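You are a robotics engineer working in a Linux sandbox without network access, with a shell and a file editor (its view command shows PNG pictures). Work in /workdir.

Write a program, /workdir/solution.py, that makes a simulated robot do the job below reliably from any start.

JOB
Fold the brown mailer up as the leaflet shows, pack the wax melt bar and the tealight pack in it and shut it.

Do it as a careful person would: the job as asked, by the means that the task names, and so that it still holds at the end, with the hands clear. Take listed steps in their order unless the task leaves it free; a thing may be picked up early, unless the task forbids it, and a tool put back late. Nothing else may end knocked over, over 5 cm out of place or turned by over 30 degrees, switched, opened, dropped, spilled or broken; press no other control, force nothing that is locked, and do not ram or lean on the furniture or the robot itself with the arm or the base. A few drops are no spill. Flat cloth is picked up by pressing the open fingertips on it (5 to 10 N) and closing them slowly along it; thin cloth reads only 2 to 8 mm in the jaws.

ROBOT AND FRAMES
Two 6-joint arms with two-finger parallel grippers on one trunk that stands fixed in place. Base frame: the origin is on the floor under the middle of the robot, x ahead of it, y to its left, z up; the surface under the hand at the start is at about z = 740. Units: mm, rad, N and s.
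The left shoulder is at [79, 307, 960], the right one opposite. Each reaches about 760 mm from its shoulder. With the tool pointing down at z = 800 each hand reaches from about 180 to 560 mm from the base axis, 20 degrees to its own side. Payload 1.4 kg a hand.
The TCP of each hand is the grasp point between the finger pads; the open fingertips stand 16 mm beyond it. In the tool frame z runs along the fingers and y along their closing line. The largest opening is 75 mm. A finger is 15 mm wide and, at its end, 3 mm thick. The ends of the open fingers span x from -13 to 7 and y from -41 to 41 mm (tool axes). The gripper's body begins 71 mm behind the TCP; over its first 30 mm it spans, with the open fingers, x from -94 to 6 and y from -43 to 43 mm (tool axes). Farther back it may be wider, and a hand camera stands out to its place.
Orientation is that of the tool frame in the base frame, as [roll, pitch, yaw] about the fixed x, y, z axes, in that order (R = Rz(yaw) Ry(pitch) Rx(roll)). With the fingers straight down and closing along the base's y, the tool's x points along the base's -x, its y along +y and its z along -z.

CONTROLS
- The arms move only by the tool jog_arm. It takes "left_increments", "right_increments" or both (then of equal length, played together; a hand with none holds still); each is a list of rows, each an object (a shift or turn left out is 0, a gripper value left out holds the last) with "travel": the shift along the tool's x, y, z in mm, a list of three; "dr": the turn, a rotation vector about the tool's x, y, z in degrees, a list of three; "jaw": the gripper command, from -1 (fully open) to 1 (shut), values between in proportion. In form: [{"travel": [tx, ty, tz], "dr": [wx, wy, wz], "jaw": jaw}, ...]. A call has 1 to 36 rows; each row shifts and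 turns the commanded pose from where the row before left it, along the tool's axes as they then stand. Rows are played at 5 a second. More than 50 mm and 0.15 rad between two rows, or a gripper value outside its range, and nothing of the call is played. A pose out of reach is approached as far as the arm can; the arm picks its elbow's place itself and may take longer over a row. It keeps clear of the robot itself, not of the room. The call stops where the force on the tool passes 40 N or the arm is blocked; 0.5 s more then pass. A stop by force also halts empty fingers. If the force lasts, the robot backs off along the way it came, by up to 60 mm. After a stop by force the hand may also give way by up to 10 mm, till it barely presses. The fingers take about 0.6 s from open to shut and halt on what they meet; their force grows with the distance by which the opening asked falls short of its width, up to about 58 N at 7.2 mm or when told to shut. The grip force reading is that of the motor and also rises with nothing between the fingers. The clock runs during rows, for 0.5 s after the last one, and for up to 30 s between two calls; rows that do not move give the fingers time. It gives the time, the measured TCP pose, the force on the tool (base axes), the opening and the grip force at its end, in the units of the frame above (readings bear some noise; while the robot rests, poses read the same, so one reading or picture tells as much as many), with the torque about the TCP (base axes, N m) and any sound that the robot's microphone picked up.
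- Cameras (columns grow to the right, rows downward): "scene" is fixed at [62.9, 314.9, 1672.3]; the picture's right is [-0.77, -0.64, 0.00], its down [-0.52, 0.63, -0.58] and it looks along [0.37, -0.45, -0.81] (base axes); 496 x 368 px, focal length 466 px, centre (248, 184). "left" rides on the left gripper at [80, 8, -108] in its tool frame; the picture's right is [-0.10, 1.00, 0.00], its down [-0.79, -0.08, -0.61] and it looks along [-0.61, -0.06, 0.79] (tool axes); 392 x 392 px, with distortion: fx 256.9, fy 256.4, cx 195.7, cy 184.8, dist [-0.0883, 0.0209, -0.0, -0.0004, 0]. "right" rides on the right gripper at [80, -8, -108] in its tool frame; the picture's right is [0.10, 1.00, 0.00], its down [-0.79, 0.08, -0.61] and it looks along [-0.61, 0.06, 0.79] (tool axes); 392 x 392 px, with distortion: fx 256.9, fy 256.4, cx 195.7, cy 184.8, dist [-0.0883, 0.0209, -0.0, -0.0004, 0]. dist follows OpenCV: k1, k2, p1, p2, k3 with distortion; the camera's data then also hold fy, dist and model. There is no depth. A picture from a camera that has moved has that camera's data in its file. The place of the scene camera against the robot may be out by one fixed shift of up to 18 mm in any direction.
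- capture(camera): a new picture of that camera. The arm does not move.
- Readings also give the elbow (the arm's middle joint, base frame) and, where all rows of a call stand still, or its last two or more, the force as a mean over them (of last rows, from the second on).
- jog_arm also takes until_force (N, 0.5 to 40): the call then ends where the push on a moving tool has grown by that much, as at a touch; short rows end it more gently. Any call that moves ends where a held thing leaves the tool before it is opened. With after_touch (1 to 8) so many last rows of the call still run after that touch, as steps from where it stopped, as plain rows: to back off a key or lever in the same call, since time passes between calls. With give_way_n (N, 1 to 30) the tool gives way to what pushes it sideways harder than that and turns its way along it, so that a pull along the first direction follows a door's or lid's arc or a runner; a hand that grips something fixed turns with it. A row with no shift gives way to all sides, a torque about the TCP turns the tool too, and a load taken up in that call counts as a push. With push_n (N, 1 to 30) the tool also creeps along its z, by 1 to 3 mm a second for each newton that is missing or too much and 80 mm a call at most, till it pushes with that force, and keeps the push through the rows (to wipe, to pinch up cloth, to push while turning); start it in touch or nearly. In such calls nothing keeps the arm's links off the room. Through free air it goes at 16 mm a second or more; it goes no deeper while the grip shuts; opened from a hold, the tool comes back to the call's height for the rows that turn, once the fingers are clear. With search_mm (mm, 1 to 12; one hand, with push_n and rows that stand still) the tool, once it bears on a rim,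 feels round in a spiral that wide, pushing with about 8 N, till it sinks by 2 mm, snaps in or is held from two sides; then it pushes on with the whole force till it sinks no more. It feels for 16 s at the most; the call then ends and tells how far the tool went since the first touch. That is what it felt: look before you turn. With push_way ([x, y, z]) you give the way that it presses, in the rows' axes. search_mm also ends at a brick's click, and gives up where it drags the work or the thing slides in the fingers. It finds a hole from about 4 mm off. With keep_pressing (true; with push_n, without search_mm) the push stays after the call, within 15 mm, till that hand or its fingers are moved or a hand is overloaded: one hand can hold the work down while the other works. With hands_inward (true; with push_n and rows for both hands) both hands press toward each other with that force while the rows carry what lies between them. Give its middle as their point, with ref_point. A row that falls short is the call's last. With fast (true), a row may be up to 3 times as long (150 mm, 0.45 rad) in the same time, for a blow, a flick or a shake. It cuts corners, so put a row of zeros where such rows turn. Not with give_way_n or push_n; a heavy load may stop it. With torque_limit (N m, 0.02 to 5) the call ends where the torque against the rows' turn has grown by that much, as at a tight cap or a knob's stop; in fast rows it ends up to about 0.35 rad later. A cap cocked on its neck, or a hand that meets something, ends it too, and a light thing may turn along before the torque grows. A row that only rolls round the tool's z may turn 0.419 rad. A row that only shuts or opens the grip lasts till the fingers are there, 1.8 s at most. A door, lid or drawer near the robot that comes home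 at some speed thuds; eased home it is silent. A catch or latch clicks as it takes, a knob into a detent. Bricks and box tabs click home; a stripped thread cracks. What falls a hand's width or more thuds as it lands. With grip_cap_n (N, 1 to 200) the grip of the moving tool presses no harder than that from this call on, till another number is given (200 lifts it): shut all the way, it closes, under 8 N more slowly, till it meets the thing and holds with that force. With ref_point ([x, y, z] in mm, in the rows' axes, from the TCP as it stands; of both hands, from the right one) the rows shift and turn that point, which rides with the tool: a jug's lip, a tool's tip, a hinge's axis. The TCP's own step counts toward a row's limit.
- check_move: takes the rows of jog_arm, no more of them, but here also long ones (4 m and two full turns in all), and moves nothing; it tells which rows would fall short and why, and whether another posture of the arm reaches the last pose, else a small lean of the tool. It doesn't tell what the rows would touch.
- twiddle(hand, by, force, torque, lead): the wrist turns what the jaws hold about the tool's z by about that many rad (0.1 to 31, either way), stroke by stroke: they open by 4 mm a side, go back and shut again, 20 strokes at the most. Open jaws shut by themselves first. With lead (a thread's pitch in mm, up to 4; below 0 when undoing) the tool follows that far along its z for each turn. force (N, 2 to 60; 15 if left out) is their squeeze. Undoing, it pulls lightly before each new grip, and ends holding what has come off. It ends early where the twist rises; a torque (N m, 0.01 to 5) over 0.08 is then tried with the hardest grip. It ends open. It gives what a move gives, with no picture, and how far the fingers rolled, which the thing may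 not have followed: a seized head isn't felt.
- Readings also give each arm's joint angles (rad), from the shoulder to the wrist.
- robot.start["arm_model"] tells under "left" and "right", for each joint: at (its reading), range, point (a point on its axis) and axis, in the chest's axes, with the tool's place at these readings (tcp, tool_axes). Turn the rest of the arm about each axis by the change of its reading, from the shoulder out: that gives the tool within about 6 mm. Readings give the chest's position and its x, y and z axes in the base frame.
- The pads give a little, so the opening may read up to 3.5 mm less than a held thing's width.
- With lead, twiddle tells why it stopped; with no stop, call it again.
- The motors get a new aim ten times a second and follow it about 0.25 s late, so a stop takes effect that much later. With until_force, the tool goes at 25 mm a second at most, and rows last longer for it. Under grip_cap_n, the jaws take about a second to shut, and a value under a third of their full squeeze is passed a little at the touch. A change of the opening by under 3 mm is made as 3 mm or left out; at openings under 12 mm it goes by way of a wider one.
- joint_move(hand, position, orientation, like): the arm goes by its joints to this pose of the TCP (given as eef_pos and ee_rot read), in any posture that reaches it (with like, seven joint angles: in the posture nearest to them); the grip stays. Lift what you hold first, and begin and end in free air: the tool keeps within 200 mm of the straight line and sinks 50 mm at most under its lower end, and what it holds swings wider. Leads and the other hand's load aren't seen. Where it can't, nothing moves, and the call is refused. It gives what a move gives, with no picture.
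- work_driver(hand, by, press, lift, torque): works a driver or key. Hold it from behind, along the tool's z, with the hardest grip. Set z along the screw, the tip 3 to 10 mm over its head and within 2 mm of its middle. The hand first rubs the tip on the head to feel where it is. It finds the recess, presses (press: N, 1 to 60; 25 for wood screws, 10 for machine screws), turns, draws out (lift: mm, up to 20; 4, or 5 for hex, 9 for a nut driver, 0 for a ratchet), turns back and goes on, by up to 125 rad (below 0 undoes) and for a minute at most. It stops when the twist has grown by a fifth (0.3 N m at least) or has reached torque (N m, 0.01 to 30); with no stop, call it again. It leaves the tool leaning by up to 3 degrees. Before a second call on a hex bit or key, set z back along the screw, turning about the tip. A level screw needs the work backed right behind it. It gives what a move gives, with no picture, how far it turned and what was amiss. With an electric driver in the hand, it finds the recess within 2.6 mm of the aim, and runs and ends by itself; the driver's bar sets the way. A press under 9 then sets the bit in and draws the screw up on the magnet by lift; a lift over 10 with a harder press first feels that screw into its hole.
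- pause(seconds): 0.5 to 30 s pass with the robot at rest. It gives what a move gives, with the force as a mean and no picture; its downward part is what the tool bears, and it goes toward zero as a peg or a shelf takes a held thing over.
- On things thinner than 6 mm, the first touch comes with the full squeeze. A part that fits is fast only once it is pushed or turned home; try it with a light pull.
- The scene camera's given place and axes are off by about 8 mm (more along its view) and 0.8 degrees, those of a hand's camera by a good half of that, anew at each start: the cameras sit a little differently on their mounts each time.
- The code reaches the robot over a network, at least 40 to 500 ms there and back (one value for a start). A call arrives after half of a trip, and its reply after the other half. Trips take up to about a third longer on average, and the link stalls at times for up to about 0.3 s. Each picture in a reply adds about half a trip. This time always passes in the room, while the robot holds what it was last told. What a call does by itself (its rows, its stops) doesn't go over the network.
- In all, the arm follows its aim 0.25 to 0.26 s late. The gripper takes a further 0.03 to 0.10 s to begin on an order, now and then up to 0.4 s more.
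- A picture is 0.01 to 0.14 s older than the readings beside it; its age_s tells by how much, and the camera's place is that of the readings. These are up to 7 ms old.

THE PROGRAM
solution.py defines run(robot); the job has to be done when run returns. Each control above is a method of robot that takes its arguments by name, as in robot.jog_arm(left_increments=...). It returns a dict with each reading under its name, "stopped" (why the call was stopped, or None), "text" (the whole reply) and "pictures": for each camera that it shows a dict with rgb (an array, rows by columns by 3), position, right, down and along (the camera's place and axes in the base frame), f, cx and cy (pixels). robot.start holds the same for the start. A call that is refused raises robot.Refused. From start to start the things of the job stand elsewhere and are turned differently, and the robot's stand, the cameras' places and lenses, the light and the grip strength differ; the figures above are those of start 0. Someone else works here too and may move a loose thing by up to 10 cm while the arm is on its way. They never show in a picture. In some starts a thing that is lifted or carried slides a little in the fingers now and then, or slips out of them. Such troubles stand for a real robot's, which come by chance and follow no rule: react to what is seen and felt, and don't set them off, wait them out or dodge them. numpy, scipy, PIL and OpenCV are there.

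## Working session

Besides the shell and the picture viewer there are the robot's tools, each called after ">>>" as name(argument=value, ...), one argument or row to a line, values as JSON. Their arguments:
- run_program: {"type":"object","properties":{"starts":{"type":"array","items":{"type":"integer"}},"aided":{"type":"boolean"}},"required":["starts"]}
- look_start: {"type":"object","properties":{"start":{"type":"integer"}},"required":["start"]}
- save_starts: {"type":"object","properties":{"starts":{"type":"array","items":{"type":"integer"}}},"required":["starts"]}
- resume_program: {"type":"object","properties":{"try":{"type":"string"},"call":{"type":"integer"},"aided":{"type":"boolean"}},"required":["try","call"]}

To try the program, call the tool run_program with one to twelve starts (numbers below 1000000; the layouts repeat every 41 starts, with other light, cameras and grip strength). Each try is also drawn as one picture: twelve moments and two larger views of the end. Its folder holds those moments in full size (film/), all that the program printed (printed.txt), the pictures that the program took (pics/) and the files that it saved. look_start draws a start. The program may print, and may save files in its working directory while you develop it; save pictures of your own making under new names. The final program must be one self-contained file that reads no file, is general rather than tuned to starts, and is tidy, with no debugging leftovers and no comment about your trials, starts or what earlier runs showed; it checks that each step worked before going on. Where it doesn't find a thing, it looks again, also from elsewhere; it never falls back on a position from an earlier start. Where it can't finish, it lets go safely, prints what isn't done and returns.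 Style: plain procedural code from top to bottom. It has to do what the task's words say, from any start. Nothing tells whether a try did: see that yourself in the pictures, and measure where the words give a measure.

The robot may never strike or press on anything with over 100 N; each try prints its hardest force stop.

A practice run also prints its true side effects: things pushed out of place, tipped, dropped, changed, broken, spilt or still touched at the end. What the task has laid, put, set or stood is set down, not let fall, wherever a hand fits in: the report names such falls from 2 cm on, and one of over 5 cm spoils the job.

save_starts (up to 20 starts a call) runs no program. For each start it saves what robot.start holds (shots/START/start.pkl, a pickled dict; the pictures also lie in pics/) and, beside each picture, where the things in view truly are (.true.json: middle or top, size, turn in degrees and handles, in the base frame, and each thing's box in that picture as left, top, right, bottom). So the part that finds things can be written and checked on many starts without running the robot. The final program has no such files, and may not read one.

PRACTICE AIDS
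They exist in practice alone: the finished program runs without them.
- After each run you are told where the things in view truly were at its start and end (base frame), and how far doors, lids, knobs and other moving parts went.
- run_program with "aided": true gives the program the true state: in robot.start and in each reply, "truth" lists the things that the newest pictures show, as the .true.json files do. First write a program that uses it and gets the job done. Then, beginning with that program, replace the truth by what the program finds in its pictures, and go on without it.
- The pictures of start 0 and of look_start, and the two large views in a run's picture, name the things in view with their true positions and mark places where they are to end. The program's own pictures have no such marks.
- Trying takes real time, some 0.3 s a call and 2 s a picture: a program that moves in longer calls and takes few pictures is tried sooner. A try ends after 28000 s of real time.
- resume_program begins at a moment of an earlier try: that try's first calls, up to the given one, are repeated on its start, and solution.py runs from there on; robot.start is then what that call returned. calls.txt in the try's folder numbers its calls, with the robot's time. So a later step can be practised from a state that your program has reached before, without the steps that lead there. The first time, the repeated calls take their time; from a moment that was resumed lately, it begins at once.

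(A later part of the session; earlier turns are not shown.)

```bash
cd /workdir/dev; sed -n 362,570p job.py
```

```text
    push_ear(side, BACK, 148)


def fold_right_ears():
    hold_front("left")
    carry_box("left", free_middle(250, 250))
    fold_ears("right")
    move(speed=150, right=side_finger("right", (150, -30, 140), 70))


def fold_left_ears():
    hold_front("right")
    if state.arms["left"].grip:
        back_off("left", 90, 40)
    expect(mm=4, degrees=3, front=(None, 5))
    fold_ears("left")


def raise_side(side):
    """The other hand tips the mailer, so that this one gets under the side wall and can push it up."""
    if state.angles[side + " outer"] > 35:
        return
    holder = OTHER[side]
    held = goal(holder)
    move(speed=120, **{holder: [way(held, -3 * EZ), way(swung(side, held, vec(-88, 0, 0), EY, -9), -3 * EZ)],
                       side: [side_finger(side, (250, 0, 75), 40), side_finger(side, (243, 0, 40), 40)]})
    peek('tipped')
    move(speed=70, **{side: [side_finger(side, (236, 0, 16), 40), side_finger(side, (203, 0, 16), 40)]})
    move(speed=60, **{holder: [way(held), way(held, -14 * EZ)], side: side_finger(side, (195, 0, 30), 38)})
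    move(speed=80, **{side: [side_finger(side, (160, 0, 45), 35), side_finger(side, (120, 0, 48), 35)]})
    move(speed=60, rest=10, **{side: side_finger(side, (92, 0, 48), 35, force=-2 * EX)})
    move(speed=100, **{side: [side_finger(side, (130, 0, 40), 35), side_finger(side, (200, 0, 50), 35)]})
    expect(mm=6, degrees=4, front=(None, 5), back=(None, 4), **{side + " outer": (50, 15), side + " top": (2, 4), side + " inner": (2, 4)})
    look()
    check(side + " outer", 35)


def raise_left_side():
    hold_front("right")
    raise_side("left")
    move(speed=150, left=side_finger("left", (290, 0, 110), 45))
    carry_box("right", free_middle(180, 250), x=WORK_X - 20)
    held, angle = goal("right"), state.angles["front"]
    hinge = on_wall(0, 0, 0, FRONT)
    move(speed=40, rest=5, right=way(swung("right", held, hinge, EX, angle - 95), -10 * EZ))
    move(speed=40, right=swung("right", held, hinge, EX, angle - 87))
    back_off("right", 90, 40)
    expect(mm=8, degrees=5, front=(85, 4))
    look()


def ear_pinch(wall, back=0, force=(0, 0, 0), opening=None):
    """The right hand's fingers astride the right back ear."""
    point = on_wall(88, wall, 34, BACK) + 22 * slope(wall + 90) + back * slope(wall + 65)
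    return place(point, -slope(wall + 54), -EY, force, opening)


def lid_finger(side, point, lid, elevation, swing=0, gap=0, push=(0, 0, 0)):
    """The front fingertip at (across, up the lid, off its inner face); the hand comes from its own side."""
    axes = np.stack([EX, slope(90 + lid), slope(180 + lid)], 1)
    back = vec(cosd(elevation) * cosd(swing), sind(elevation), cosd(elevation) * sind(swing))
    middle = vec(*point) - gap / 2 * vec(-sind(swing), 0, cosd(swing))
    return place(on_wall(0, 90, WALL, BACK) + axes @ middle, -axes @ back, -axes[:, 1], axes @ push, gap, side)


def wing_pinch(side, wing, radius=30, gap=0, lid=None):
    """Fingers astride a wing of the lid that stands at this angle."""
    swing = max(wing, 16)
    point = vec(77 + radius * cosd(wing), 50 + 0.3 * (radius - 30), radius * sind(wing)) + gap / 2 * vec(-sind(swing), 0, cosd(swing))
    return lid_finger(side, point, state.angles["back"] - 90 + state.angles["lid"] if lid is None else lid, 14, swing, gap)


def at_wing(side, radius):
    return wing_pinch(side, state.angles[side + " lid wing"], radius, 56)


def bend_lid_back():
    """The left hand twists the lid back by its wing, out of the way of the hands."""
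    if state.angles["lid"] < -24:
        return
    move(speed=150, left=[at_wing("left", 125), at_wing("left", 90)])
    look()
    move(speed=80, left=[at_wing("left", 70), at_wing("left", 24)])
    pinch("wing", left=wing_pinch("left", 16, 24))
    move(speed=70, rest=10, left=[wing_pinch("left", 30, 24, lid=a) for a in np.linspace(state.angles["lid"], -70, 6)])
    peek('lid back')
    move(speed=90, left=[wing_pinch("left", 22, 24, lid=a) for a in (-55, -40)])
    back_off("left", 80, 40)
    move(speed=150, left=[side_finger("left", (240, 0, 120), 35), side_finger("left", (205, 0, 55), 35)])
    expect(mm=6, degrees=4, back=(85, 6), lid=(-36, 8), **{"left lid wing": (15, 8)})
    look()
    if state.angles["lid"] > -24:
        raise Trouble("the lid does not stay bent back")


def square_back_wall():
    """The right hand takes the back wall by its ear and holds it upright."""
    wall = state.angles["back"]
    move(speed=150, right=[ear_pinch(wall, 110, opening=40), ear_pinch(wall, 60)])
    look()
    wall = state.angles["back"]
    move(speed=60, rest=1, right=[ear_pinch(wall, 45), ear_pinch(wall)])
    pinch("back ear", right=ear_pinch(wall))
    command = 88
    move(speed=50, rest=2, right=[ear_pinch(a, 0, -3 * k * EZ) for k, a in enumerate(np.linspace(wall, command, 5))])
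    expect(mm=6, degrees=4, tilt=(1, 3), back=(87, 8), **{"right back ear": (88, 4)})
    look()
    check("back", 75)
    bend_lid_back()
    move(speed=150, left=side_finger("left", (205, 0, 55), 35))
    for _ in range(4):
        if abs(state.angles["back"] - 87.5) < 3.5:
            return
        command += np.clip(0.8 * (87.5 - state.angles["back"]), -8, 8)
        move(speed=50, rest=2, right=ear_pinch(command, 0, -12 * EZ))
        expect(mm=4, degrees=3, back=(87.5, 5))
        look()
    raise Trouble("the back wall cannot be held upright")


def straddle(side, inner, outer, down=0):
    """Open fingers with their tips at two places (x, z) of the side wall's cross-section."""
    across = vec(*outer) - inner
    elevation = 90 + np.degrees(np.arctan2(across[1], across[0]))
    return side_finger(side, (inner[0], -4, inner[1]), elevation, 25, -down * EZ, np.linalg.norm(across))


def astride(side, z, gap, down=0):
    return side_finger(side, (85 - gap / 2, -4, z), 90, 25, -down * EZ, gap)


def roll_side(side):
    """One finger keeps the outer wall upright while the other rolls the inner wall over the ears."""
    move(speed=70, **{side: [side_finger(side, (130, 0, 48), 35), side_finger(side, (102, 0, 48), 35)]})
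    move(speed=80, **{side: [side_finger(side, (108, 0, 70), 35, gap=20), side_finger(side, (112, 0, 100), 35, gap=60), straddle(side, (60, 106), (102, 44))]})
    move(speed=50, **{side: straddle(side, (36, 70), (96, 38), 1)})
    move(speed=40, **{side: [straddle(side, (38, 42), (93, 28), 2), straddle(side, (50, 22), (92, 17), 2), straddle(side, (58, 14), (91, 13))]})
    peek('rolled')


def seat_side(side, clicks):
    """Squeeze the double wall and rock it, so that the tab sweeps across its slot. Gives the x of the wall's middle."""
    move(speed=30, rest=5, options=dict(grip_cap_n=200), **{side: astride(side, 17, 0)})
    ease_off(side)
    grip, pivot = goal(side), vec(abs(where(side)[0]), 0, 45)

    def rocked(degrees, down=0, gap=0):
        return way(swung(side, grip, pivot, EY, degrees), -down * EZ, gap)

    for down in (0, 13, 16):
        if state.clicks == clicks:
            move(rest=1, **{side: rocked(0, gap=14)})
            move(rest=5, options=dict(grip_cap_n=10), **{side: rocked(6)})
            move(speed=4, rest=2, **{side: [rocked(6, down), rocked(-1, down)]})
            move(rest=1, **{side: rocked(0)})
            peek('rocked %d' % down)
    move(rest=1, options=dict(grip_cap_n=200), **{side: astride(side, 24, 28)})
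    return pivot[0]


def press_side(side, middle, clicks):
    """Press on the inner edge of the double wall's top, so that the tab goes all the way into its slot."""
    def finger(x, z, down=0):
        return side_finger(side, (x, -4, z), 90, 25, -down * EZ)

    move(speed=100, **{side: astride(side, 85, 28)})
    for x in middle - vec(2.5, 5.5, 0):
        if state.clicks == clicks:
            move(speed=60, rest=2, **{side: [finger(x, 85), finger(x, 74)]})
            move(speed=20, rest=4, **{side: [finger(x, 64), finger(x, 62, 9), finger(x, 60, 18)]})
            show(side, 'pressed')
            move(speed=80, **{side: [finger(x, 64), finger(x, 85)]})
    move(speed=60, **{side: astride(side, 85, 28)})


def close_side(side):
    clicks = state.clicks
    roll_side(side)
    middle = seat_side(side, clicks)
    if state.clicks == clicks:
        press_side(side, middle, clicks)
    parts = {"outer": (89.6, 1), "top": (81, 4), "inner": (99, 4), "front ear": (89.5, 1), "back ear": (89.5, 1)}
    parts = {f"{side} {part}": angle for part, angle in parts.items()}
    expect(mm=5, degrees=3, front=(88, 3), back=(88, 3), **parts)
    if state.clicks == clicks:
        raise Trouble(f"the {side} side wall does not click home")
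    state.locked |= {"front", "back", *parts}


def close_left_side():
    if "left outer" not in state.locked:
        square_back_wall()
        close_side("left")


def hold_side(side):
    """Take the mailer by a finished side wall."""
    if not state.arms[OTHER[side]].grip:
        move(speed=150, **{side: astride(side, 110, 36)})
        look()
    move(speed=70, **{side: astride(side, 30, 28)})
    pinch("side wall", **{side: astride(side, 30, 0)})


def close_right_side():
    if "right outer" in state.locked:
        return
    hold_side("left")
    if state.arms["right"].grip:
```

```bash
cd /workdir/dev; cat track.py; cat dbg.py loop.py exp.py; cat B X
```

```text
# ---------------------------------------------------------------- keeping track of the mailer and the hands
# One vector holds what is not known exactly: the mailer's x, y and heading, its tilt about the back crease, the
# angles of its creases, a steady and a wandering part of each arm's error, and the error of the scene camera.

TILT = 3
SLOT = {name: 4 + k for k, name in enumerate(HINGES)}
STEADY = {"left": np.arange(20, 29), "right": np.arange(29, 38)}
WANDER = {"left": np.arange(38, 47), "right": np.arange(47, 56)}
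SCENE = np.arange(56, 62)
ITEMS = {"tealight pack": (120, 42, 19), "wax melt bar": (100, 42, 18)}
SURE, LOST = 0.3, 0.18
WANDER_SIZE = np.r_[np.radians([0.25, 0.25, 0.25, 0.6, 0.5, 0.5]), 1.5, 1.5, 2.0]


def start_tracking():
    spread = np.zeros((62, 62))
    spread[SCENE, SCENE] = vec(0.012, 0.012, 0.012, 10, 10, 14) ** 2
    for side in SIDES:
        steady = np.diag(np.r_[np.radians([1.5, 3, 4.5, 4.5, 2.5, 2.5]), 10, 10, 10] ** 2)
        at_tip = np.hstack([forward(side, read_joints(side))[1][:3], np.eye(3)])
        gain = steady @ at_tip.T @ np.linalg.inv(at_tip @ steady @ at_tip.T + 8 ** 2 * np.eye(3))
        spread[np.ix_(STEADY[side], STEADY[side])] = steady - gain @ at_tip @ steady
        spread[WANDER[side], WANDER[side]] = WANDER_SIZE ** 2
        state.arms[side].last_seen = np.zeros(9)
        state.arms[side].mount = invert(read_tip(side)) @ given_pose(state.reply["pictures"][side])
    adopt(belief_of(np.zeros(62), spread))
    state.last_angles, state.locked, state.items, state.tried, state.views = dict(state.angles), set(), {}, set(), []


def assume(belief, slots, values, doubts):
    """The belief with some of its values set anew."""
    mean, spread = belief.mean.copy(), belief.spread.copy()
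    mean[slots], spread[slots], spread[:, slots] = values, 0, 0
    spread[slots, slots] = np.square(doubts)
    return belief_of(mean, spread)


def expect(box=None, mm=0, degrees=0, tilt=(0, 0.7), **creases):
    """Note what the last moves should have done; a crease is given as (angle or None for unchanged, doubt)."""
    belief = assume(state.belief, TILT, *tilt)
    if box is not None:
        belief.mean[:3] = *box[:2, 3], heading(box)
    belief.spread[:3, :3] += np.diag([mm, mm, degrees]) ** 2
    for name, (angle, doubt) in creases.items():
        belief = assume(belief, SLOT[name], belief.mean[SLOT[name]] if angle is None else angle, doubt)
    adopt(belief)


def adopt(belief):
    state.belief, state.box = belief, flat_pose(*belief.mean[:3])
    state.angles = {name: belief.mean[slot] for name, slot in SLOT.items()}
    for side in SIDES:
        state.arms[side].error = belief.mean[STEADY[side]] + belief.mean[WANDER[side]]


def panel_poses(values):
    angles = {name: values[slot] + values[TILT] * (name == "back") for name, slot in SLOT.items()}
    rotation, hinge = about(-EX, values[TILT]), HALF_DEPTH * EY
    return flat_pose(*values[:3]) @ frame(rotation, hinge - rotation @ hinge) @ np.array(list(fold(angles).values()))


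def take_view(camera, picture=None):
    picture = picture or state.robot.capture(camera=camera)["pictures"][camera]
    view = SimpleNamespace(camera=camera, picture=picture, layers=colour_layers(picture["rgb"]))
    if camera in SIDES:
        arm, view.joints = state.arms[camera], read_joints(camera)
        now = np.r_[view.joints, arm.force / 20]
        kept = np.exp(-0.05 - np.linalg.norm(now - arm.last_seen) / 0.5)
        arm.last_seen, wander = now, WANDER[camera]
        for values in (state.belief.mean, state.belief.spread, state.belief.spread.T):
            values[wander] *= kept
        state.belief.spread[wander, wander] += (1 - kept ** 2) * WANDER_SIZE ** 2
    return view


def camera_pose(view, values):
    if view.camera == "scene":
        return given_pose(view.picture) @ frame(turn(values[SCENE[:3]]), values[SCENE[3:]])
    error = values[STEADY[view.camera]] + values[WANDER[view.camera]]
    return forward(view.camera, view.joints, error)[0] @ state.arms[view.camera].mount


def fit(views, belief):
    belief = belief_of(belief.mean, belief.spread)
    for view in views:
        own = SCENE if view.camera == "scene" else np.r_[STEADY[view.camera], WANDER[view.camera]]
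        belief = align(view.picture, view.layers, belief, np.r_[:20, own],
                       lambda values: invert(camera_pose(view, values)) @ panel_poses(values))
    return belief


def quality(belief):
    return belief.score / (belief.seen.sum() + 20)


def likely_places(view, prior, count=3):
    """Search the whole table for the mailer's outline, as it is folded now."""
    values, found = prior.mean.copy(), []
    to_camera = invert(camera_pose(view, values))
    red = cv2.blur(view.layers[..., 0], (3, 3))
    shifts = np.array([(x, y, 0) for x in range(-150, 171, 10) for y in range(-260, 221, 10)]) @ to_camera[:3, :3].T
    for degrees in range(-180, 180, 6):
        values[:3] = 420, 0, degrees
        poses = to_camera @ panel_poses(values)
        edges = edges_in_view(view.picture, poses, everywhere=True)
        rim = np.flatnonzero(edges.kind == OUTLINE)[::2]
        spots = pixels(view.picture, placed(poses, edges.panel[rim], edges.point[rim]) + shifts[:, None])
        inner, outer = (cv2.remap(np.dstack([red, view.layers[..., 2]]), np.float32(spots + side * edges.normal[rim]), None, cv2.INTER_LINEAR)
                        for side in (-4, 4))
        score = (np.clip(inner[..., 0] - outer[..., 0], -0.06, 0.08) * inner[..., 1] * outer[..., 1]).sum(1)
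        found.append((score.max(), *(shifts[score.argmax()] @ to_camera[:3, :3])[:2] + (420, 0), degrees))
    places = []
    for _, *place in sorted(found, reverse=True):
        if all(abs(wrap(place[2] - other[2])) > 15 for other in places):
            places.append(place)
    return places[:count]


def search(views, prior):
    """The best fit, wherever on the table the mailer is."""
    fits = [fit(views[k:] + views[:k], assume(prior, [0, 1, 2], place, (25, 25, 5)))
            for k, view in enumerate(views) for place in likely_places(view, prior)]
    return max(fits, key=lambda belief: belief.score)


def best_fit(views, prior):
    """Fit the pictures from what is expected; a panel that was to move far, or is not where it should be, is tried elsewhere too."""
    best = max(fit(views, prior), fit(views[::-1], prior), key=lambda belief: belief.score)
    for number, name in enumerate(HINGES, 1):
        expected, before = prior.mean[SLOT[name]], state.last_angles[name]
        trials = [(angle, 3) for angle in np.linspace(before, expected, int(abs(expected - before) / 20) + 1)[:-1]]
        if name not in state.locked and best.seen[number] > 3 and best.matched[number] < 0.1 * best.seen[number] < quality(best) * best.seen[number]:
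            trials += [(expected - 20, 6), (expected + 20, 6)]
        for angle, margin in trials:
            trial = assume(prior, SLOT[name], angle, 10)
            found = fit(views, trial)
            if found.score > best.score + margin and found.matched[number] > 0.3 * found.seen[number]:
                prior, best = trial, found
    return best


def widened(belief, mm, degrees, crease):
    spread = belief.spread.copy()
    spread[:20, :20] += np.diag([mm, mm, degrees, crease / 4] + [crease * (name not in state.locked) for name in HINGES]) ** 2
    return belief_of(belief.mean, spread)


def settle(views, belief):
    report(views, belief)
    if quality(belief) < LOST:
        raise Trouble("the mailer is not to be seen as it should be")
    adopt(belief)
    state.views, state.last_angles = views, dict(state.angles)


def look():
    """Find the mailer and the hands' errors anew; where the mailer is not as expected, look farther."""
    views = [take_view(camera) for camera in SIDES]
    prior = widened(state.belief, 1.2, 0.6, 1.2)
    best = best_fit(views, prior)
    if quality(best) < SURE:
        views.append(take_view("scene"))
        best = max((best_fit(views, start) for start in (prior, widened(prior, 25, 10, 4))), key=lambda belief: belief.score)
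    if quality(best) < SURE:
        found = search(views[::-1], widened(prior, 0, 0, 4))
        found = best_fit(views, assume(prior, [0, 1, 2], found.mean[:3], (8, 8, 3)))
        best = found if quality(found) > SURE else best
    settle(views, best)


def look_anew():
    """After a mishap: try every loose panel at all its angles, and the mailer at all places."""
    views = [take_view(camera) for camera in ("left", "right", "scene")]
    prior = widened(state.belief, 25, 10, 4)
    best = fit(views, prior)
    for attempt in range(2):
        for name in (name for name in HINGES if name not in state.locked):
            for angle in range(-40 if name == "lid" else 0, 101, 20):
                trial = assume(prior, SLOT[name], angle, 10)
                found = fit(views, trial) if abs(angle - best.mean[SLOT[name]]) > 12 else best
                if found.score > best.score + 4:
                    prior, best = assume(trial, [0, 1, 2], found.mean[:3], (15, 15, 6)), found
        if quality(best) > SURE or attempt:
            break
        prior = assume(prior, [0, 1, 2], search(views[::-1], prior).mean[:3], (10, 10, 4))
        best = fit(views, prior)
    settle(views, best)


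def top_view(view, height):
    """The picture's log colours as they lie on a level plane, at 2 mm a pixel, and where that plane is in view."""
    x, y = np.meshgrid(np.arange(200, 700, 2.0), np.arange(-620, 620, 2.0))
    points = apply(invert(camera_pose(view, state.belief.mean)), np.dstack([x, y, np.full_like(x, height)]))
    spots = np.float32(np.where(points[..., 2:] > 30, pixels(view.picture, points), -9))
    logs = np.log(cv2.GaussianBlur(view.picture["rgb"].astype(np.float32), (0, 0), 0.8) + 6)
    flat = cv2.remap(logs, spots, None, cv2.INTER_LINEAR)
    return flat, flat.min(2) > 1.7, np.dstack([x, y])


def find_item(view, name, floor=0):
    """How well, and where, an item's colour and size show in a picture."""
    length, width, height = ITEMS[name]
    flat, seen, places = top_view(view, TABLE_Z + floor + height / 2)
    red, green, blue = flat.transpose(2, 0, 1)
    wood = seen & (red - green > 0.05) & (green - blue > 0.15) & (green > 4.2)
    if wood.sum() < 500:
        return 0.0, None
    warm, yellow = (layer - np.median(layer[wood]) for layer in (red - green, green - blue))
    if name == "tealight pack":
        mask = (yellow - 2.5 * warm > 0.3) & (yellow > 0.15)
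    else:
        mask = (yellow < -0.25) & (red + blue - 2 * green > 0.06)
    mask = cv2.morphologyEx(np.float32(mask & seen & (green > 4.0)), cv2.MORPH_CLOSE, np.ones((5, 5)))
    foreign = np.float32(seen & (green > 4.2) & ((yellow < -0.2) | (warm < -0.12)) | (mask > 0))
    across, down = np.meshgrid(np.arange(-80, 81, 2.0), np.arange(-80, 81, 2.0))
    best = (0.0, None)
    for degrees in np.arange(0, 180, 3.0):
        outside = np.maximum(abs(across * cosd(degrees) + down * sind(degrees)) - length / 2,
                             abs(down * cosd(degrees) - across * sind(degrees)) - width / 2)
        inner, ring = np.clip(0.5 - outside / 8, 0, 1), np.clip(1 - abs(outside - 10) / 8, 0, 1)
        match = cv2.filter2D(mask, -1, inner / inner.sum()) - cv2.filter2D(foreign, -1, ring / ring.sum())
        _, score, _, (column, row) = cv2.minMaxLoc(match)
        if score > best[0]:
            best = score, flat_pose(*places[row, column], degrees)
    return best


def note_items(views):
    """Keep the best sighting of each item."""
    for name in ITEMS:
        score, pose = max((find_item(view, name) for view in views), key=lambda found: found[0])
        if score > 0.62:
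            state.items[name] = pose

# ---- development helpers
import pickle, time, base64, io, sys, builtins
OUT=io.StringIO()
def print(*a,**k): builtins.print(*a,**k,file=OUT)
np.set_printoptions(precision=1,suppress=True,linewidth=200)
STRICT=False; VERBOSE=False; RESUME=None; PEEK=True
SEEN={}; MARKS={}; LAST={}; LOG=[]
def short(n):
    n=n.replace('brown mailer ','')
    return {'front wall':'front','back wall':'back','tuck flap':'flap'}.get(n,n.replace('wall top','top').replace(' wall',''))
class Counter:
    def __init__(s,robot,n): s.robot,s.n,s.start,s.Refused=robot,n,robot.start,robot.Refused
    def __getattr__(s,name):
        def call(**k):
            r=getattr(s.robot,name)(**k); s.n+=1
            for t in r.get('truth',[]): SEEN[short(t['name'])]=dict(t,call=s.n)
            for l in r.get('text','').splitlines():
                if any(w in l.lower() for w in ('sound','click','heard','thud')): print('SOUND',l)
            return r
        return call
def begin(robot):
    if RESUME is None:
        set_up(robot); state.robot=Counter(robot,0); start_tracking()
        for t in robot.start.get('truth',[]): SEEN[short(t['name'])]=dict(t,call=0)
        return None
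    name,n,saved,seen=pickle.loads(base64.b64decode(RESUME))
    state.__dict__.update(saved); state.robot=Counter(robot,n); SEEN.update(seen)
    return {'crease_wings':'fold_wings'}.get(name,name)
def mark(name):
    saved={k:v for k,v in state.__dict__.items() if k not in('robot','views')}
    saved['reply']={k:v for k,v in state.reply.items() if k not in('pictures','truth')}
    MARKS[name]=pickle.dumps((name,state.robot.n,saved,SEEN)); pickle.dump(MARKS,open('marks.pkl','wb'))
def true_box():
    t=SEEN['brown mailer']; return frame(about(EZ,t['yaw']),[t['centre'][0],t['centre'][1],740.])
def angles():
    ab=lambda n:''.join(w[0] for w in n.split()) if ' ' in n else n
    new={n:t['now'] for n,t in sorted(SEEN.items()) if 'now' in t and abs(t['now']-LAST.get(n,0))>1.9}; LAST.update(new)
    return ' '.join(f"{ab(n)}={v:.0f}" for n,v in new.items())
def pose_text():
    m=SEEN['brown mailer']; return '[%.0f %.0f y%.0f%s]'%(*m['centre'][:2],m['yaw'],' t%d'%m['tilt'] if m['tilt'] else '')
def say(tag): print(' ',tag,pose_text(),angles())
def show(side,tag=''):
    B=state.box; t=invert(B)@tip(side); g=invert(B)@goal(side)
    print(f"{tag} {side[0]} goal",g[:3,3],'err',t[:3,3]-g[:3,3],'felt',B[:3,:3].T@felt(side),pose_text(),angles())
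def peek(tag):
    if PEEK and 'truth' in state.robot.start: say('  .'+tag)
def cap(c):
    return state.robot.capture(camera=c)['pictures'][c]
ab=lambda n:''.join(w[0] for w in n.split()) if ' ' in n else n
def report(views,b):
    m=b.mean; text='  L%d c%d q%.2f%s'%(len(LOG),state.robot.n,quality(b),'*'*(len(views)>2))
    if 'truth' in state.robot.start:
        t=SEEN['brown mailer']; d=(*(m[:2]-t['centre'][:2]),wrap(m[2]-t['yaw']))
        bad=' '.join('%s~%.0f'%(ab(n),m[SLOT[n]]+m[3]*(n=='back')) for n in HINGES if n in SEEN and SEEN[n]['call']>state.robot.n-3 and abs(m[SLOT[n]]+m[3]*(n=='back')-SEEN[n]['now'])>6)
        print(text,pose_text(),angles(),*(['| d[%.0f %.0f %.0f]'%d] if max(abs(d[0]),abs(d[1]),2*abs(d[2]))>6 else []),*(['|',bad] if bad else []))
    else:
        new={n:m[SLOT[n]] for n in HINGES if abs(m[SLOT[n]]-LAST.get(n,0))>4}; LAST.update(new)
        print(text,'[%.0f %.0f y%.0f]'%tuple(m[:3]),' '.join('%s=%.0f'%(ab(n),v) for n,v in new.items()))
    vs=[]
    for v in views:
        p=dict(v.picture); p['rgb']=cv2.imencode('.png',np.ascontiguousarray(p['rgb']))[1]; vs.append(dict(camera=v.camera,picture=p,joints=getattr(v,'joints',None)))
    LOG.append(dict(step=state.step,call=state.robot.n,views=vs,seen=dict(SEEN),prior=(state.belief.mean,np.float32(state.belief.spread)),mean=m,locked=set(state.locked),last=dict(state.last_angles),mounts={s:state.arms[s].mount for s in SIDES}))
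def report_item(name):
    p=state.items[name]; t=SEEN.get(name)
    print('  item',p[:2,3],round(heading(p)),*(('d',p[:2,3]-t['centre'][:2],round((heading(p)-t['yaw']+90)%180-90)) if t else ()))
def felt(side):
    """Force of the fingertips on the work, from the give of the joints."""
    arm = state.arms[side]
    q = read_joints(side)
    order = inverse(side, arm.aim, q, margin=-0.05)[0]
    torque = STIFFNESS * (order - q - sag(side, q))
    doubt = STIFFNESS * LAG
    jacobian = forward(side, q)[1][:3].T / 1000
    return np.linalg.lstsq(jacobian / doubt[:, None], torque / doubt, rcond=None)[0]


TRIES=2
def run(robot):
    name=begin(robot); names=[s.__name__ for s in STEPS]; state.views=getattr(state,'views',[]); brief=[]
    try:
        for s in STEPS[names.index(name) if name in names else 0:]:
            for attempt in range(TRIES):
                try:
                    state.step=s.__name__
                    if attempt: mark('re%d_'%attempt+s.__name__); stand_clear(); look_anew()
                    mark(s.__name__+(str(attempt+1) if attempt else '')); print(s.__name__,'%.0f c%d'%(state.reply['time_s'],state.robot.n)); s(); break
                except Trouble as t:
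                    print('TROUBLE',t); brief.append('%s: %s'%(s.__name__,str(t)[:70]))
            else: mark('trouble'); break
        else: mark('end'); stand_clear(); brief.append('END')
    finally:
        if LOG: pickle.dump((LOG,dict(state.arms)),open('log.pkl','wb'))
        open('dev.txt','w').write(OUT.getvalue()); sys.stdout.write('\n'.join(brief)+'\n')

#!/bin/bash
cd /workdir/dev; ./b.sh "$@" motion.py model.py see.py track.py dbg.py job.py loop.py; python3 -m pyflakes ../solution.py 2>/dev/null | head; python3 -c "compile(open('../solution.py').read(),'s','exec')"
#!/bin/bash
cd /workdir/dev; ./b.sh -r "$1" "$2" motion.py model.py see.py track.py dbg.py job.py exp.py loop.py; python3 -c "compile(open('../solution.py').read(),'s','exec')"
```

```bash
cd /workdir/dev; cat see.py; cat ed.py mk.py; ls ../runs | tail -12
```

```text
# ---------------------------------------------------------------- finding the mailer's edges in a picture

NAMES = list(PANELS)
MAP_CORNER = vec(-225, -120)
OUTLINE, CREASE, CORNER, FINGER = range(4)


def map_panels():
    """A picture of the flat blank, a pixel to the millimetre, that holds each panel's number."""
    numbers = np.full((400, 450), -1, np.int16)
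    for number, (_, outline) in enumerate(PANELS.values()):
        cv2.fillPoly(numbers, [np.int32(np.round((outline[:, :2] - MAP_CORNER) * 16))], number, shift=4)
    return numbers


PANEL_MAP = map_panels()


def panel_at(points):
    column, row = np.clip(np.round(points[..., :2] - MAP_CORNER), 0, (449, 399)).astype(int).T
    return PANEL_MAP[row, column].T


def cut_edges():
    """Short pieces of all cuts and creases: their panel and their two ends on the flat blank."""
    pieces = []
    for number, (_, outline) in enumerate(PANELS.values()):
        for a, b in zip(outline, np.roll(outline, -1, 0)):
            ends = np.linspace(a, b, 1 + max(1, round(np.linalg.norm(b - a) / 8)))
            for p, q in zip(ends, ends[1:]):
                beyond = panel_at((p + q) / 2 + 1.2 * np.cross(unit(b - a), EZ))
                if np.linalg.norm(b - a) > 3 and (beyond < 0 or PANELS[NAMES[beyond]][0] != NAMES[number]):
                    pieces.append((number, p, q))
    return np.array([piece[0] for piece in pieces]), np.array([piece[1:] for piece in pieces])


EDGE_PANEL, EDGE_ENDS = cut_edges()


def pixels(picture, points):
    """Where points, given in the camera's frame, are in its picture."""
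    xy = points[..., :2] / np.maximum(points[..., 2:], 1.0)
    k1, k2 = picture.get("dist", (0, 0))[:2]
    r2 = np.minimum((xy ** 2).sum(-1, keepdims=True), 2.0)
    return xy * (1 + k1 * r2 + k2 * r2 ** 2) * (picture["f"], picture.get("fy", picture["f"])) + (picture["cx"], picture["cy"])


def placed(poses, panels, points):
    return np.einsum("nij,n...j->n...i", poses[panels, :3, :3], points) + poses[panels, :3, 3].reshape(-1, *[1] * (points.ndim - 2), 3)


def first_hit(poses, points):
    """The panel that the line of sight through each point meets first, and at what share of the way to the point."""
    eyes = -np.einsum("kji,kj->ki", poses[:, :3, :3], poses[:, :3, 3])[:, None]
    sights = points @ poses[:, :3, :3]
    share = (1.5 - eyes[..., 2]) / (sights[..., 2] + 1e-9)
    met = (panel_at(eyes + share[..., None] * sights) == np.arange(len(poses))[:, None]) & (share > 0)
    share = np.where(met, share, np.inf)
    return np.where(met.any(0), share.argmin(0), -1), share.min(0)


def colour_layers(rgb):
    """Redness, lightness and a mask of the robot's dark hand."""
    logs = np.log(cv2.GaussianBlur(rgb.astype(np.float32), (0, 0), 0.6) + 6)
    soft = cv2.blur(logs, (5, 5))
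    hand = np.uint8((soft[..., 0] - soft[..., 2] < 0.42) & (soft[..., 0] < 4.75))
    hand = cv2.dilate(cv2.morphologyEx(hand, cv2.MORPH_OPEN, np.ones((5, 5))), np.ones((7, 7)))
    return np.dstack([logs[..., 0] - logs[..., 1], logs[..., 1], 1 - hand]).astype(np.float32)


def edges_in_view(picture, poses, everywhere=False):
    """The pieces of edge that the camera should see; `poses` are those of the panels in the camera's frame."""
    ends = placed(poses, EDGE_PANEL, EDGE_ENDS)
    middle = ends.mean(1)
    distance = np.linalg.norm(middle, axis=1)
    spot = pixels(picture, middle)
    inside = (spot > 0).all(1) & (spot < picture["rgb"].shape[1::-1]).all(1)
    chosen = np.flatnonzero((middle[:, 2] > 30) & (inside | everywhere))
    chosen = chosen[(1 - first_hit(poses, middle[chosen])[1]) * distance[chosen] < 4]
    ends, middle, distance, spot = ends[chosen], middle[chosen], distance[chosen, None], spot[chosen]
    face = poses[EDGE_PANEL[chosen], :3, 2]
    across = np.cross(ends[:, 1] - ends[:, 0], middle)
    across /= np.linalg.norm(across, axis=1, keepdims=True) + 1e-9
    near, far = (first_hit(poses, middle + sign * across * (1.5 + distance / 150))[0] for sign in (-1, 1))
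    across[(near < 0) & (far >= 0)] *= -1
    outline = (near < 0) != (far < 0)
    flat = (near >= 0) & (far >= 0) & ((poses[near, :3, 2] * poses[far, :3, 2]).sum(1) > 0.9)
    toward = np.where(outline, (face * across).sum(1), -(face * middle).sum(1))
    lift = 1.5 * np.sign(toward)[:, None]
    run = pixels(picture, ends[:, 1]) - pixels(picture, ends[:, 0])
    length = np.linalg.norm(run, axis=1) + 1e-9
    normal = run[:, ::-1] * (1, -1) / length[:, None]
    normal *= np.sign((normal * (pixels(picture, middle + across) - spot)).sum(1))[:, None]
    return SimpleNamespace(panel=EDGE_PANEL[chosen], point=EDGE_ENDS[chosen].mean(1) + lift * EZ, normal=normal, length=length,
                           spot=pixels(picture, middle + lift * face), kind=np.where(outline, OUTLINE, np.where(flat, CREASE, CORNER)),
                           pitch=np.clip(0.6 * picture["f"] / distance[:, 0], 1, 2))


def crowding(edges):
    """How many pieces of edge fall on the same line of the picture as each one."""
    apart = edges.spot[:, None] - edges.spot
    across, along = (apart * edges.normal).sum(2), (apart * edges.normal[:, ::-1] * (1, -1)).sum(2)
    overlap = np.clip(0.5 + (edges.length[:, None] / 2 - abs(along)) / edges.length, 0, 1) * np.minimum(edges.length[:, None] / edges.length, 1)
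    return np.maximum((overlap * np.exp(-(across / 3.5 / edges.pitch) ** 2) * (edges.normal @ edges.normal.T) ** 2).sum(0), 1)


def likeness(layers, edges, reach):
    """How much more the picture looks like each piece of edge than like anything else, at each shift across it."""
    across = np.arange(-reach - 4, reach + 5)[:, None, None] * (edges.normal * edges.pitch[:, None])[:, None, None]
    along = np.linspace(-1, 1, 7)[:, None] * (edges.normal[:, ::-1] * (1, -1) * np.clip(edges.length / 2, 4, 9)[:, None])[:, None, None]
    grid = np.float32(edges.spot[:, None, None] + across + along)
    strips = cv2.remap(layers, grid.reshape(len(grid), -1, 2), None, cv2.INTER_LINEAR).reshape(*grid.shape[:3], 3)
    red, light, free = strips.mean(2).transpose(2, 0, 1)

    def band(layer, *shifts):
        return sum(layer[:, 4 + shift:5 + shift + 2 * reach] for shift in shifts) / len(shifts)

    step = band(red, -1, -2, -3, -4) - band(red, 1, 2, 3, 4)
    jump = band(light, -1, -2) - band(light, 1, 2)
    line = np.minimum(band(light, -3, -4), band(light, 3, 4)) - band(light, 0)
    odds = np.choose(edges.kind[:, None], [
        2.2 * np.tanh(step / 0.06) + 1.2 * np.tanh(abs(jump) / 0.08) - 1.6,
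        3.0 * np.tanh(line / 0.04) - 1.2,
        2.0 * np.tanh(np.maximum(abs(jump) / 0.12, line / 0.06)) - 1.2,
        4.0 * np.tanh(-jump / 0.6) - 1.5])
    card = edges.kind[:, None] != FINGER
    open_view = (band(free, -4, 0, 4) > 0.9) | ~card
    return np.float32(np.exp((odds - 3 * (card & (band(red, -2, -3, -4) < 0.12))) * open_view)), open_view[:, reach]


def climb(odds, weight, slopes, centre, starts, blurs):
    """From many starts, the likeliest parameters; they are scaled to be standard normal beforehand."""
    width, guess = odds.shape[1], starts
    for blur in blurs:
        table = np.log(0.3 + 0.7 * cv2.GaussianBlur(odds, (0, 1), blur, borderType=cv2.BORDER_REFLECT))
        rise = np.gradient(table, axis=1) * weight[:, None]
        pace = np.linalg.inv(np.eye(len(centre)) + slopes.T @ (slopes * (0.5 * weight / (blur ** 2 + 1))[:, None]))
        for _ in range(8):
            shift = np.clip((guess - centre) @ slopes.T + width // 2, 0, width - 1.001)
            cell, rest = shift.astype(int) + width * np.arange(len(odds)), shift % 1
            guess = guess + ((rise.take(cell) * (1 - rest) + rise.take(cell + 1) * rest) @ slopes - guess) @ pace
        match = table.take(cell) * (1 - rest) + table.take(cell + 1) * rest
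        order = np.argsort(0.5 * (guess ** 2).sum(1) - match @ weight)[:max(1, len(guess) // 3)]
        guess = guess[order]
    return guess[0], match[order[0]]


def align(picture, layers, belief, moving, poses_at, edges_of=edges_in_view):
    """Fit the edges to a picture. `poses_at` gives the parts' poses in the camera's frame; it depends on `moving`."""
    root = np.linalg.cholesky(belief.spread + 1e-12 * np.eye(len(belief.mean)))
    steps = 0.02 * np.sqrt(np.diag(belief.spread))[moving] + 1e-9
    guess, random = np.zeros(len(root)), np.random.default_rng(0)
    for reach, count, blurs in ((48, 250, (6, 4, 2.5, 1.5, 1)), (16, 20, (2.5, 1.5, 1)), (6, 1, (1, 0.7))):
        now = belief.mean + root @ guess
        edges = edges_of(picture, poses_at(now))
        if len(edges.kind) < 12:
            return belief

        def shifts(values):
            return (pixels(picture, placed(poses_at(values), edges.panel, edges.point)) * edges.normal).sum(1) / edges.pitch

        rest = shifts(now)
        slopes = np.array([(shifts(now + step * axis) - rest) / step for step, axis in zip(steps, np.eye(len(now))[moving])]).T @ root[moving]
        odds, open_view = likeness(layers, edges, reach)
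        weight = np.minimum(edges.length, 12) / 24 / crowding(edges)
        starts = guess + random.normal(size=(count, len(guess))) * np.linspace(0, reach / 40, count)[:, None]
        guess, match = climb(odds, weight, slopes, guess, starts, blurs)
    trust = 0.3 * weight * (match > 0.3)
    spread = root @ np.linalg.inv(np.eye(len(root)) + slopes.T @ (slopes * trust[:, None])) @ root.T
    return SimpleNamespace(mean=belief.mean + root @ guess, spread=(spread + spread.T) / 2,
                           score=belief.score + match @ weight - 0.5 * guess @ guess,
                           seen=belief.seen + np.bincount(edges.panel, weight * open_view, len(NAMES)),
                           matched=belief.matched + np.bincount(edges.panel, weight * match, len(NAMES)))


def belief_of(mean, spread):
    return SimpleNamespace(mean=mean, spread=spread, score=0.0, seen=np.zeros(len(NAMES)), matched=np.zeros(len(NAMES)))


def given_pose(picture):
    axes = np.array([picture["right"], picture["down"], picture["along"]]).T
    return frame(Rotation.from_matrix(axes).as_matrix(), picture["position"])


def finger_edges(picture, poses):
    """The outline of the open fingertips."""
    outline = np.array([(-25, 37.5, -20), (-5, 37.5, 0), (5.5, 37.5, 0), (5.5, 39.3, 0), (7, 40.5, -10), (7, 42.3, -20), (7, 44.3, -30)])
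    marks = np.concatenate([np.linspace(a, b, 3, endpoint=False) for a, b in zip(outline, outline[1:])])
    ends = np.concatenate([np.stack([marks[:-1], marks[1:]], 1), np.stack([marks[1:], marks[:-1]], 1) * (1, -1, 1)])
    spots = pixels(picture, apply(poses[0], ends))
    run = spots[:, 1] - spots[:, 0]
    ones = np.ones(len(ends), int)
    return SimpleNamespace(panel=0 * ones, point=ends.mean(1), spot=spots.mean(1), length=12 * ones, pitch=ones, kind=FINGER * ones,
                           normal=run[:, ::-1] * (1, -1) / np.linalg.norm(run, axis=1, keepdims=True))


def find_mount(side, picture):
    """Where a hand's camera truly sits, from the open fingertips in its picture."""
    mount = invert(read_tip(side)) @ given_pose(picture)

    def corrected(values):
        return mount @ frame(turn(values[:3]), values[3:])

    found = align(picture, colour_layers(picture["rgb"]), belief_of(np.zeros(6), np.diag([0.008] * 3 + [3.0] * 3) ** 2),
                  np.arange(6), lambda values: invert(corrected(values))[None], finger_edges)
    return corrected(found.mean)
class Edit:
    def __init__(e,f): e.f=f; e.s=open('/workdir/dev/'+f).read()
    def rep(e,a,b):
        assert e.s.count(a)>=1,a
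        e.s=e.s.replace(a,b)
    def between(e,a,b,new):
        i=e.s.index(a); j=e.s.index(b,i) if b else len(e.s)
        e.s=e.s[:i]+new+e.s[j:]
    def save(e): open('/workdir/dev/'+e.f,'w').write(e.s)
import sys,pickle,glob,numpy as np
np.set_printoptions(precision=2,suppress=True,linewidth=200)
m=pickle.load(open(glob.glob('/workdir/runs/%s*/marks.pkl'%sys.argv[1])[0],'rb'))
for k in sys.argv[2:]:
    n,c,s,seen=pickle.loads(m[k]); r=s['reply']; print(k,c,r['stopped'] and r['stopped'][:60])
    for a in('left','right'): print(' ',a,*[r[a+x] for x in('_eef_pos','_force','_joint angles','_opening','_elbow')],'err',np.degrees(s['arms'][a].error[:6]).round(1),s['arms'][a].error[6:].round(0))
089_start8
090_start8
091_start12
092_start12
092_start20
092_start27
092_start3
092_start34
092_start35
093_start12
094_start12
095_start12
```

```bash
cd /workdir/dev; grep -n "^def " steps.py | tail -22; sed -n '/^def lid_finger/,$p' steps.py | head -120; cat clash.py
```

```text
182:def pinch_front(side, x, lean, degrees):
188:def let_go(side, distance=70, opening=40):
193:def side_finger(point, elevation, lean=25, force=(0, 0, 0), gap=0):
199:def push_ear(side, end, wall, peak, hold=8):
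216:def straddle(inner, outer, lean=25, force=(0, 0, 0)):
223:def swung(pose, point, axis, degrees):
230:def raise_side(side, holder):
244:def ear_pinch(wall, height, force=(0, 0, 0), opening=None):
250:def square_back_wall(side, wall):
258:def push_lid_back(side, peak):
268:def astride(z, gap, force=0, elevation=90, far=False):
276:def roll_side(side):
286:def shut_side(side):
291:def seat_side(side):
302:def pack(side, item, height, floor):
320:def lid_finger(point, lid, elevation, swing=0, gap=0, push=(0, 0, 0)):
328:def pinch_lid(side, lid):
336:def crease_flap(side, lid, peak):
347:def fold_wing(side, lid, peak):
359:def both(make):
367:def wing_pinch(lid, degrees, depth=18, gap=0, elevation=25):
373:def wing_clamp(lid, x, off, gap):
def lid_finger(point, lid, elevation, swing=0, gap=0, push=(0, 0, 0)):
    """The front fingertip at (across, up the lid, off its inner face); the hand comes from the side."""
    axes = np.stack([EX, slope(90 + lid, 1), slope(180 + lid, 1)], 1)
    back = vec(cosd(elevation) * cosd(swing), sind(elevation), cosd(elevation) * sind(swing))
    middle = point - gap / 2 * vec(-sind(swing), 0, cosd(swing))
    return place(on_wall(0, 90, WALL, 1) + axes @ middle, -axes @ back, -axes[:, 1], axes @ push, gap)


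def pinch_lid(side, lid):
    fly(**{side: lid_finger(vec(190, 130, 20), lid, 35, 5, gap=40)})
    move(speed=120, **{side: lid_finger(vec(150, 92, 25), lid, 25, 5, gap=40)}); settle(side); cap(side)
    move(speed=90, **{side: lid_finger(vec(62, 50, 20), lid, 25, 5, gap=40)})
    move(rest=4, **{side: lid_finger(vec(62, 50, 0), lid, 25, 0)})
    move(rest=1, **{side: lid_finger(vec(62, 50, 0), -5, 25, push=(0, -5, 0))}); show(side, 'lid held')


def crease_flap(side, lid, peak):
    def finger(degrees, x=45, radius=42):
        point = vec(x, LID + radius * cosd(degrees) + 5 * sind(degrees), radius * sind(degrees) - 5 * cosd(degrees))
        return lid_finger(point, lid, 25, 5, push=max(degrees, 0) / 50 * vec(0, -sind(degrees), cosd(degrees)))

    fly(**{side: finger(-30, 150, 50)})
    move(speed=120, **{side: finger(-30)}); cap(side); show(side, 'behind flap')
    move(speed=70, rest=15, **{side: [finger(a) for a in np.linspace(-10, peak, 9)]}); cap(side); show(side, 'flap peak')
    move(speed=110, **{side: [finger(a) for a in np.linspace(peak - 15, 60, 4)] + [finger(50, 150)]}); cap(side); say('flap rest')


def fold_wing(side, lid, peak):
    def finger(degrees, gap=60, radius=36):
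        point = vec(77 + radius * cosd(degrees), 48, radius * sind(degrees)) + 3 * vec(sind(degrees), 0, -cosd(degrees))
        return lid_finger(point, lid, 22, 5, gap=gap)

    move(speed=140, **{side: lid_finger(vec(160, 68, -14), lid, 22, 5, gap=10)}); settle(side)
    move(speed=100, **{side: finger(-22, 10)}); show(side, 'behind wing')
    move(speed=70, **{side: [finger(a, 10) for a in (0, 20, 40)] + [finger(60, 60), finger(75, 70), finger(75, 70), finger(90, 70), finger(110, 70), finger(130, 60)]}); cap(side); show(side, 'wing 130')
    gap = 36 * sind(peak) + 4.5
    move(speed=40, rest=12, **{side: [finger(peak - 10, 40), finger(peak, gap)]}); cap(side); show(side, 'wing peak')


def both(make):
    """The same waypoints for both hands, each on its own side of the mailer."""
    paths = {}
    for side, state.mirror in zip(SIDES, (-1, 1)):
        paths[side] = make()
    return paths


def wing_pinch(lid, degrees, depth=18, gap=0, elevation=25):
    point = vec(77 + depth * cosd(degrees), 50, depth * sind(degrees)) + gap / 2 * vec(-sind(degrees), 0, cosd(degrees))
    point[1] += (depth - 18) * np.tan(np.radians(elevation))
    return lid_finger(point, lid, elevation, degrees, gap)


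def wing_clamp(lid, x, off, gap):
    return lid_finger(vec(x, 50 + (x - 60) * 0.3, off), lid, 24, 0, gap)
import sys,pickle,inspect
for f in ('motion.py','model.py','see.py','track.py','job.py'): exec(compile(open('/workdir/dev/'+f).read(),f,'exec'))
np.set_printoptions(precision=0,suppress=True,linewidth=200)
def hand_cloud(gap):
    P=[]
    for d in np.arange(0,88,4.):
        t=np.interp(d,(0,10,20,30,40,50,65,87),(6,8,12,18,28,39,61,61))/2
        for x in np.linspace(-6-d,6,int((12+d)/5)+2):
            for s in(-1,1):
                for y in (gap/2,min(gap/2+t,max(43,gap/2+5))): P.append((x,s*y,-d,0 if d<18 else 1))
    for d in (88,95,102,110,117):
        for x in np.arange(-94,7,6.): P+=[(x,s*(52 if d>90 else 43),-d,2) for s in(-1,1)]
        for y in np.arange(-43,44,6.): P+=[(x,y,-d,2) for x in(-94,6)]
    for d in np.arange(120,230,10.): P+=[(-44+36*cosd(a),36*sind(a),-d,3) for a in range(0,360,15)]
    P+=[(80+a,b,-124+c-12,4) for a in(-22,-11,0,11,22) for b in(-28,-14,0,14,28) for c in(-22,0,14)]
    P+=[(x,y,-160,4) for x in range(0,80,8) for y in(-10,10)]
    return np.array(P,float)
PART=['tip','finger','body','wrist','camera']
DT=[cv2.distanceTransform(np.uint8(PANEL_MAP!=k),cv2.DIST_L2,5) for k in range(len(NAMES))]
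def gaps(W):
    out=[]
    for k,T in enumerate(panel_poses(state.belief.mean)):
        q=apply(invert(T),W); c=np.round(q[:,:2]-MAP_CORNER); cc=np.clip(c,0,(449,399)).astype(int)
        out.append(np.hypot(DT[k][cc[:,1],cc[:,0]]+np.linalg.norm(c-cc,axis=1),q[:,2]-1.5))
    return np.array(out)
TRACE={s:[] for s in SIDES}; _order=order_for; LIMIT=14; STRICT=False
def order_for(side,q,force=np.zeros(3)):
    TRACE[side].append(forward(side,q)[0]); return _order(side,q,force)
def play(rows,**o):
    from scipy.spatial import cKDTree
    line=[f.lineno for f in inspect.stack() if f.filename=='job.py'][::-1]; text=''; n=len(next(iter(rows.values()))); C={}
    for side in SIDES:
        arm=state.arms[side]; T=TRACE[side] or [goal(side)]; best={}; C[side]=[]
        for k in range(n):
            if side in rows and rows[side][k][1] is not None: arm.jaw=jaw_for(rows[side][k][1])
            H=hand_cloud((1-arm.jaw)*37.5); C[side].append(apply(T[min(k,len(T)-1)],H[:,:3]))
            if side not in rows or k>=len(T): continue
            for W in ([C[side][-1]]+([(C[side][-1]+C[side][-2])/2] if k else [])):
              G=gaps(W)
              for p in range(5):
                g=G[:,H[:,3]==p].min(1); i=g.argmin()
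                if g[i]<best.get(p,(LIMIT if p else 0,))[0]: best[p]=(g[i],NAMES[i],k)
                z=W[H[:,3]==p,2].min()-740
                if p>1 and z<best.get(p,(LIMIT,))[0]: best[p]=(z,'table',k)
        if best: text+=' %s:'%side[0]+','.join('%s-%s %.0f@%d/%d'%(PART[p],v[1].replace('left','l').replace('right','r'),v[0],v[2]+1,n) for p,v in best.items())
        TRACE[side]=[]; state.reply[side+"_opening"]=41 if s.__name__[:4]=="pack" else 4
    d=min(cKDTree(a).query(b)[0].min() for a,b in list(zip(*C.values()))[::2])
    if d<25: text+=' HANDS %.0f'%d
    if text and SHOW: print('  ',line,text)
    state.clicks+=1; return True
def read_joints(side): return state.arms[side].goal if hasattr(state.arms[side],'goal') else np.array(state.reply[side+"_joint angles"])[JOINTS]
def look(*a): state.last_angles=dict(state.angles)
def peek(t): pass
def show(*a): pass
def is_packed(*a): return True
def slip_of(*a): return 0
def locate(side,name):
    fly(**{side: way(above(grasp_of(side, state.items[name]), 125), opening=72)}); return state.items[name]
def take_view(*a): pass
def note_items(*a): pass
def report_item(*a): pass
if __name__=='__main__':
    st=pickle.load(open('/workdir/shots/0/start.pkl','rb')); set_up(SimpleNamespace(start=st)); start_tracking()
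    middle=float(sys.argv[1]); names=sys.argv[2:]; SHOW=False; s=survey
    state.items={'tealight pack':flat_pose(430,middle-300,90),'wax melt bar':flat_pose(430,middle+290,90)}
    expect(box=flat_pose(WORK_X,free_middle(250,250)-75,3)); overlook(); _print=print
    for s in STEPS[1:]:
        SHOW=not names or any(s.__name__.startswith(n) for n in names)
        print=_print if SHOW else lambda *a:None
        print(s.__name__)
        try: s()
        except Trouble as t: print('  T',t)
        if s.__name__=='lift_lid': expect(back=(6,3))
        if s.__name__=='raise_back_wall': expect(back=(54,3),lid=(2,2))
```

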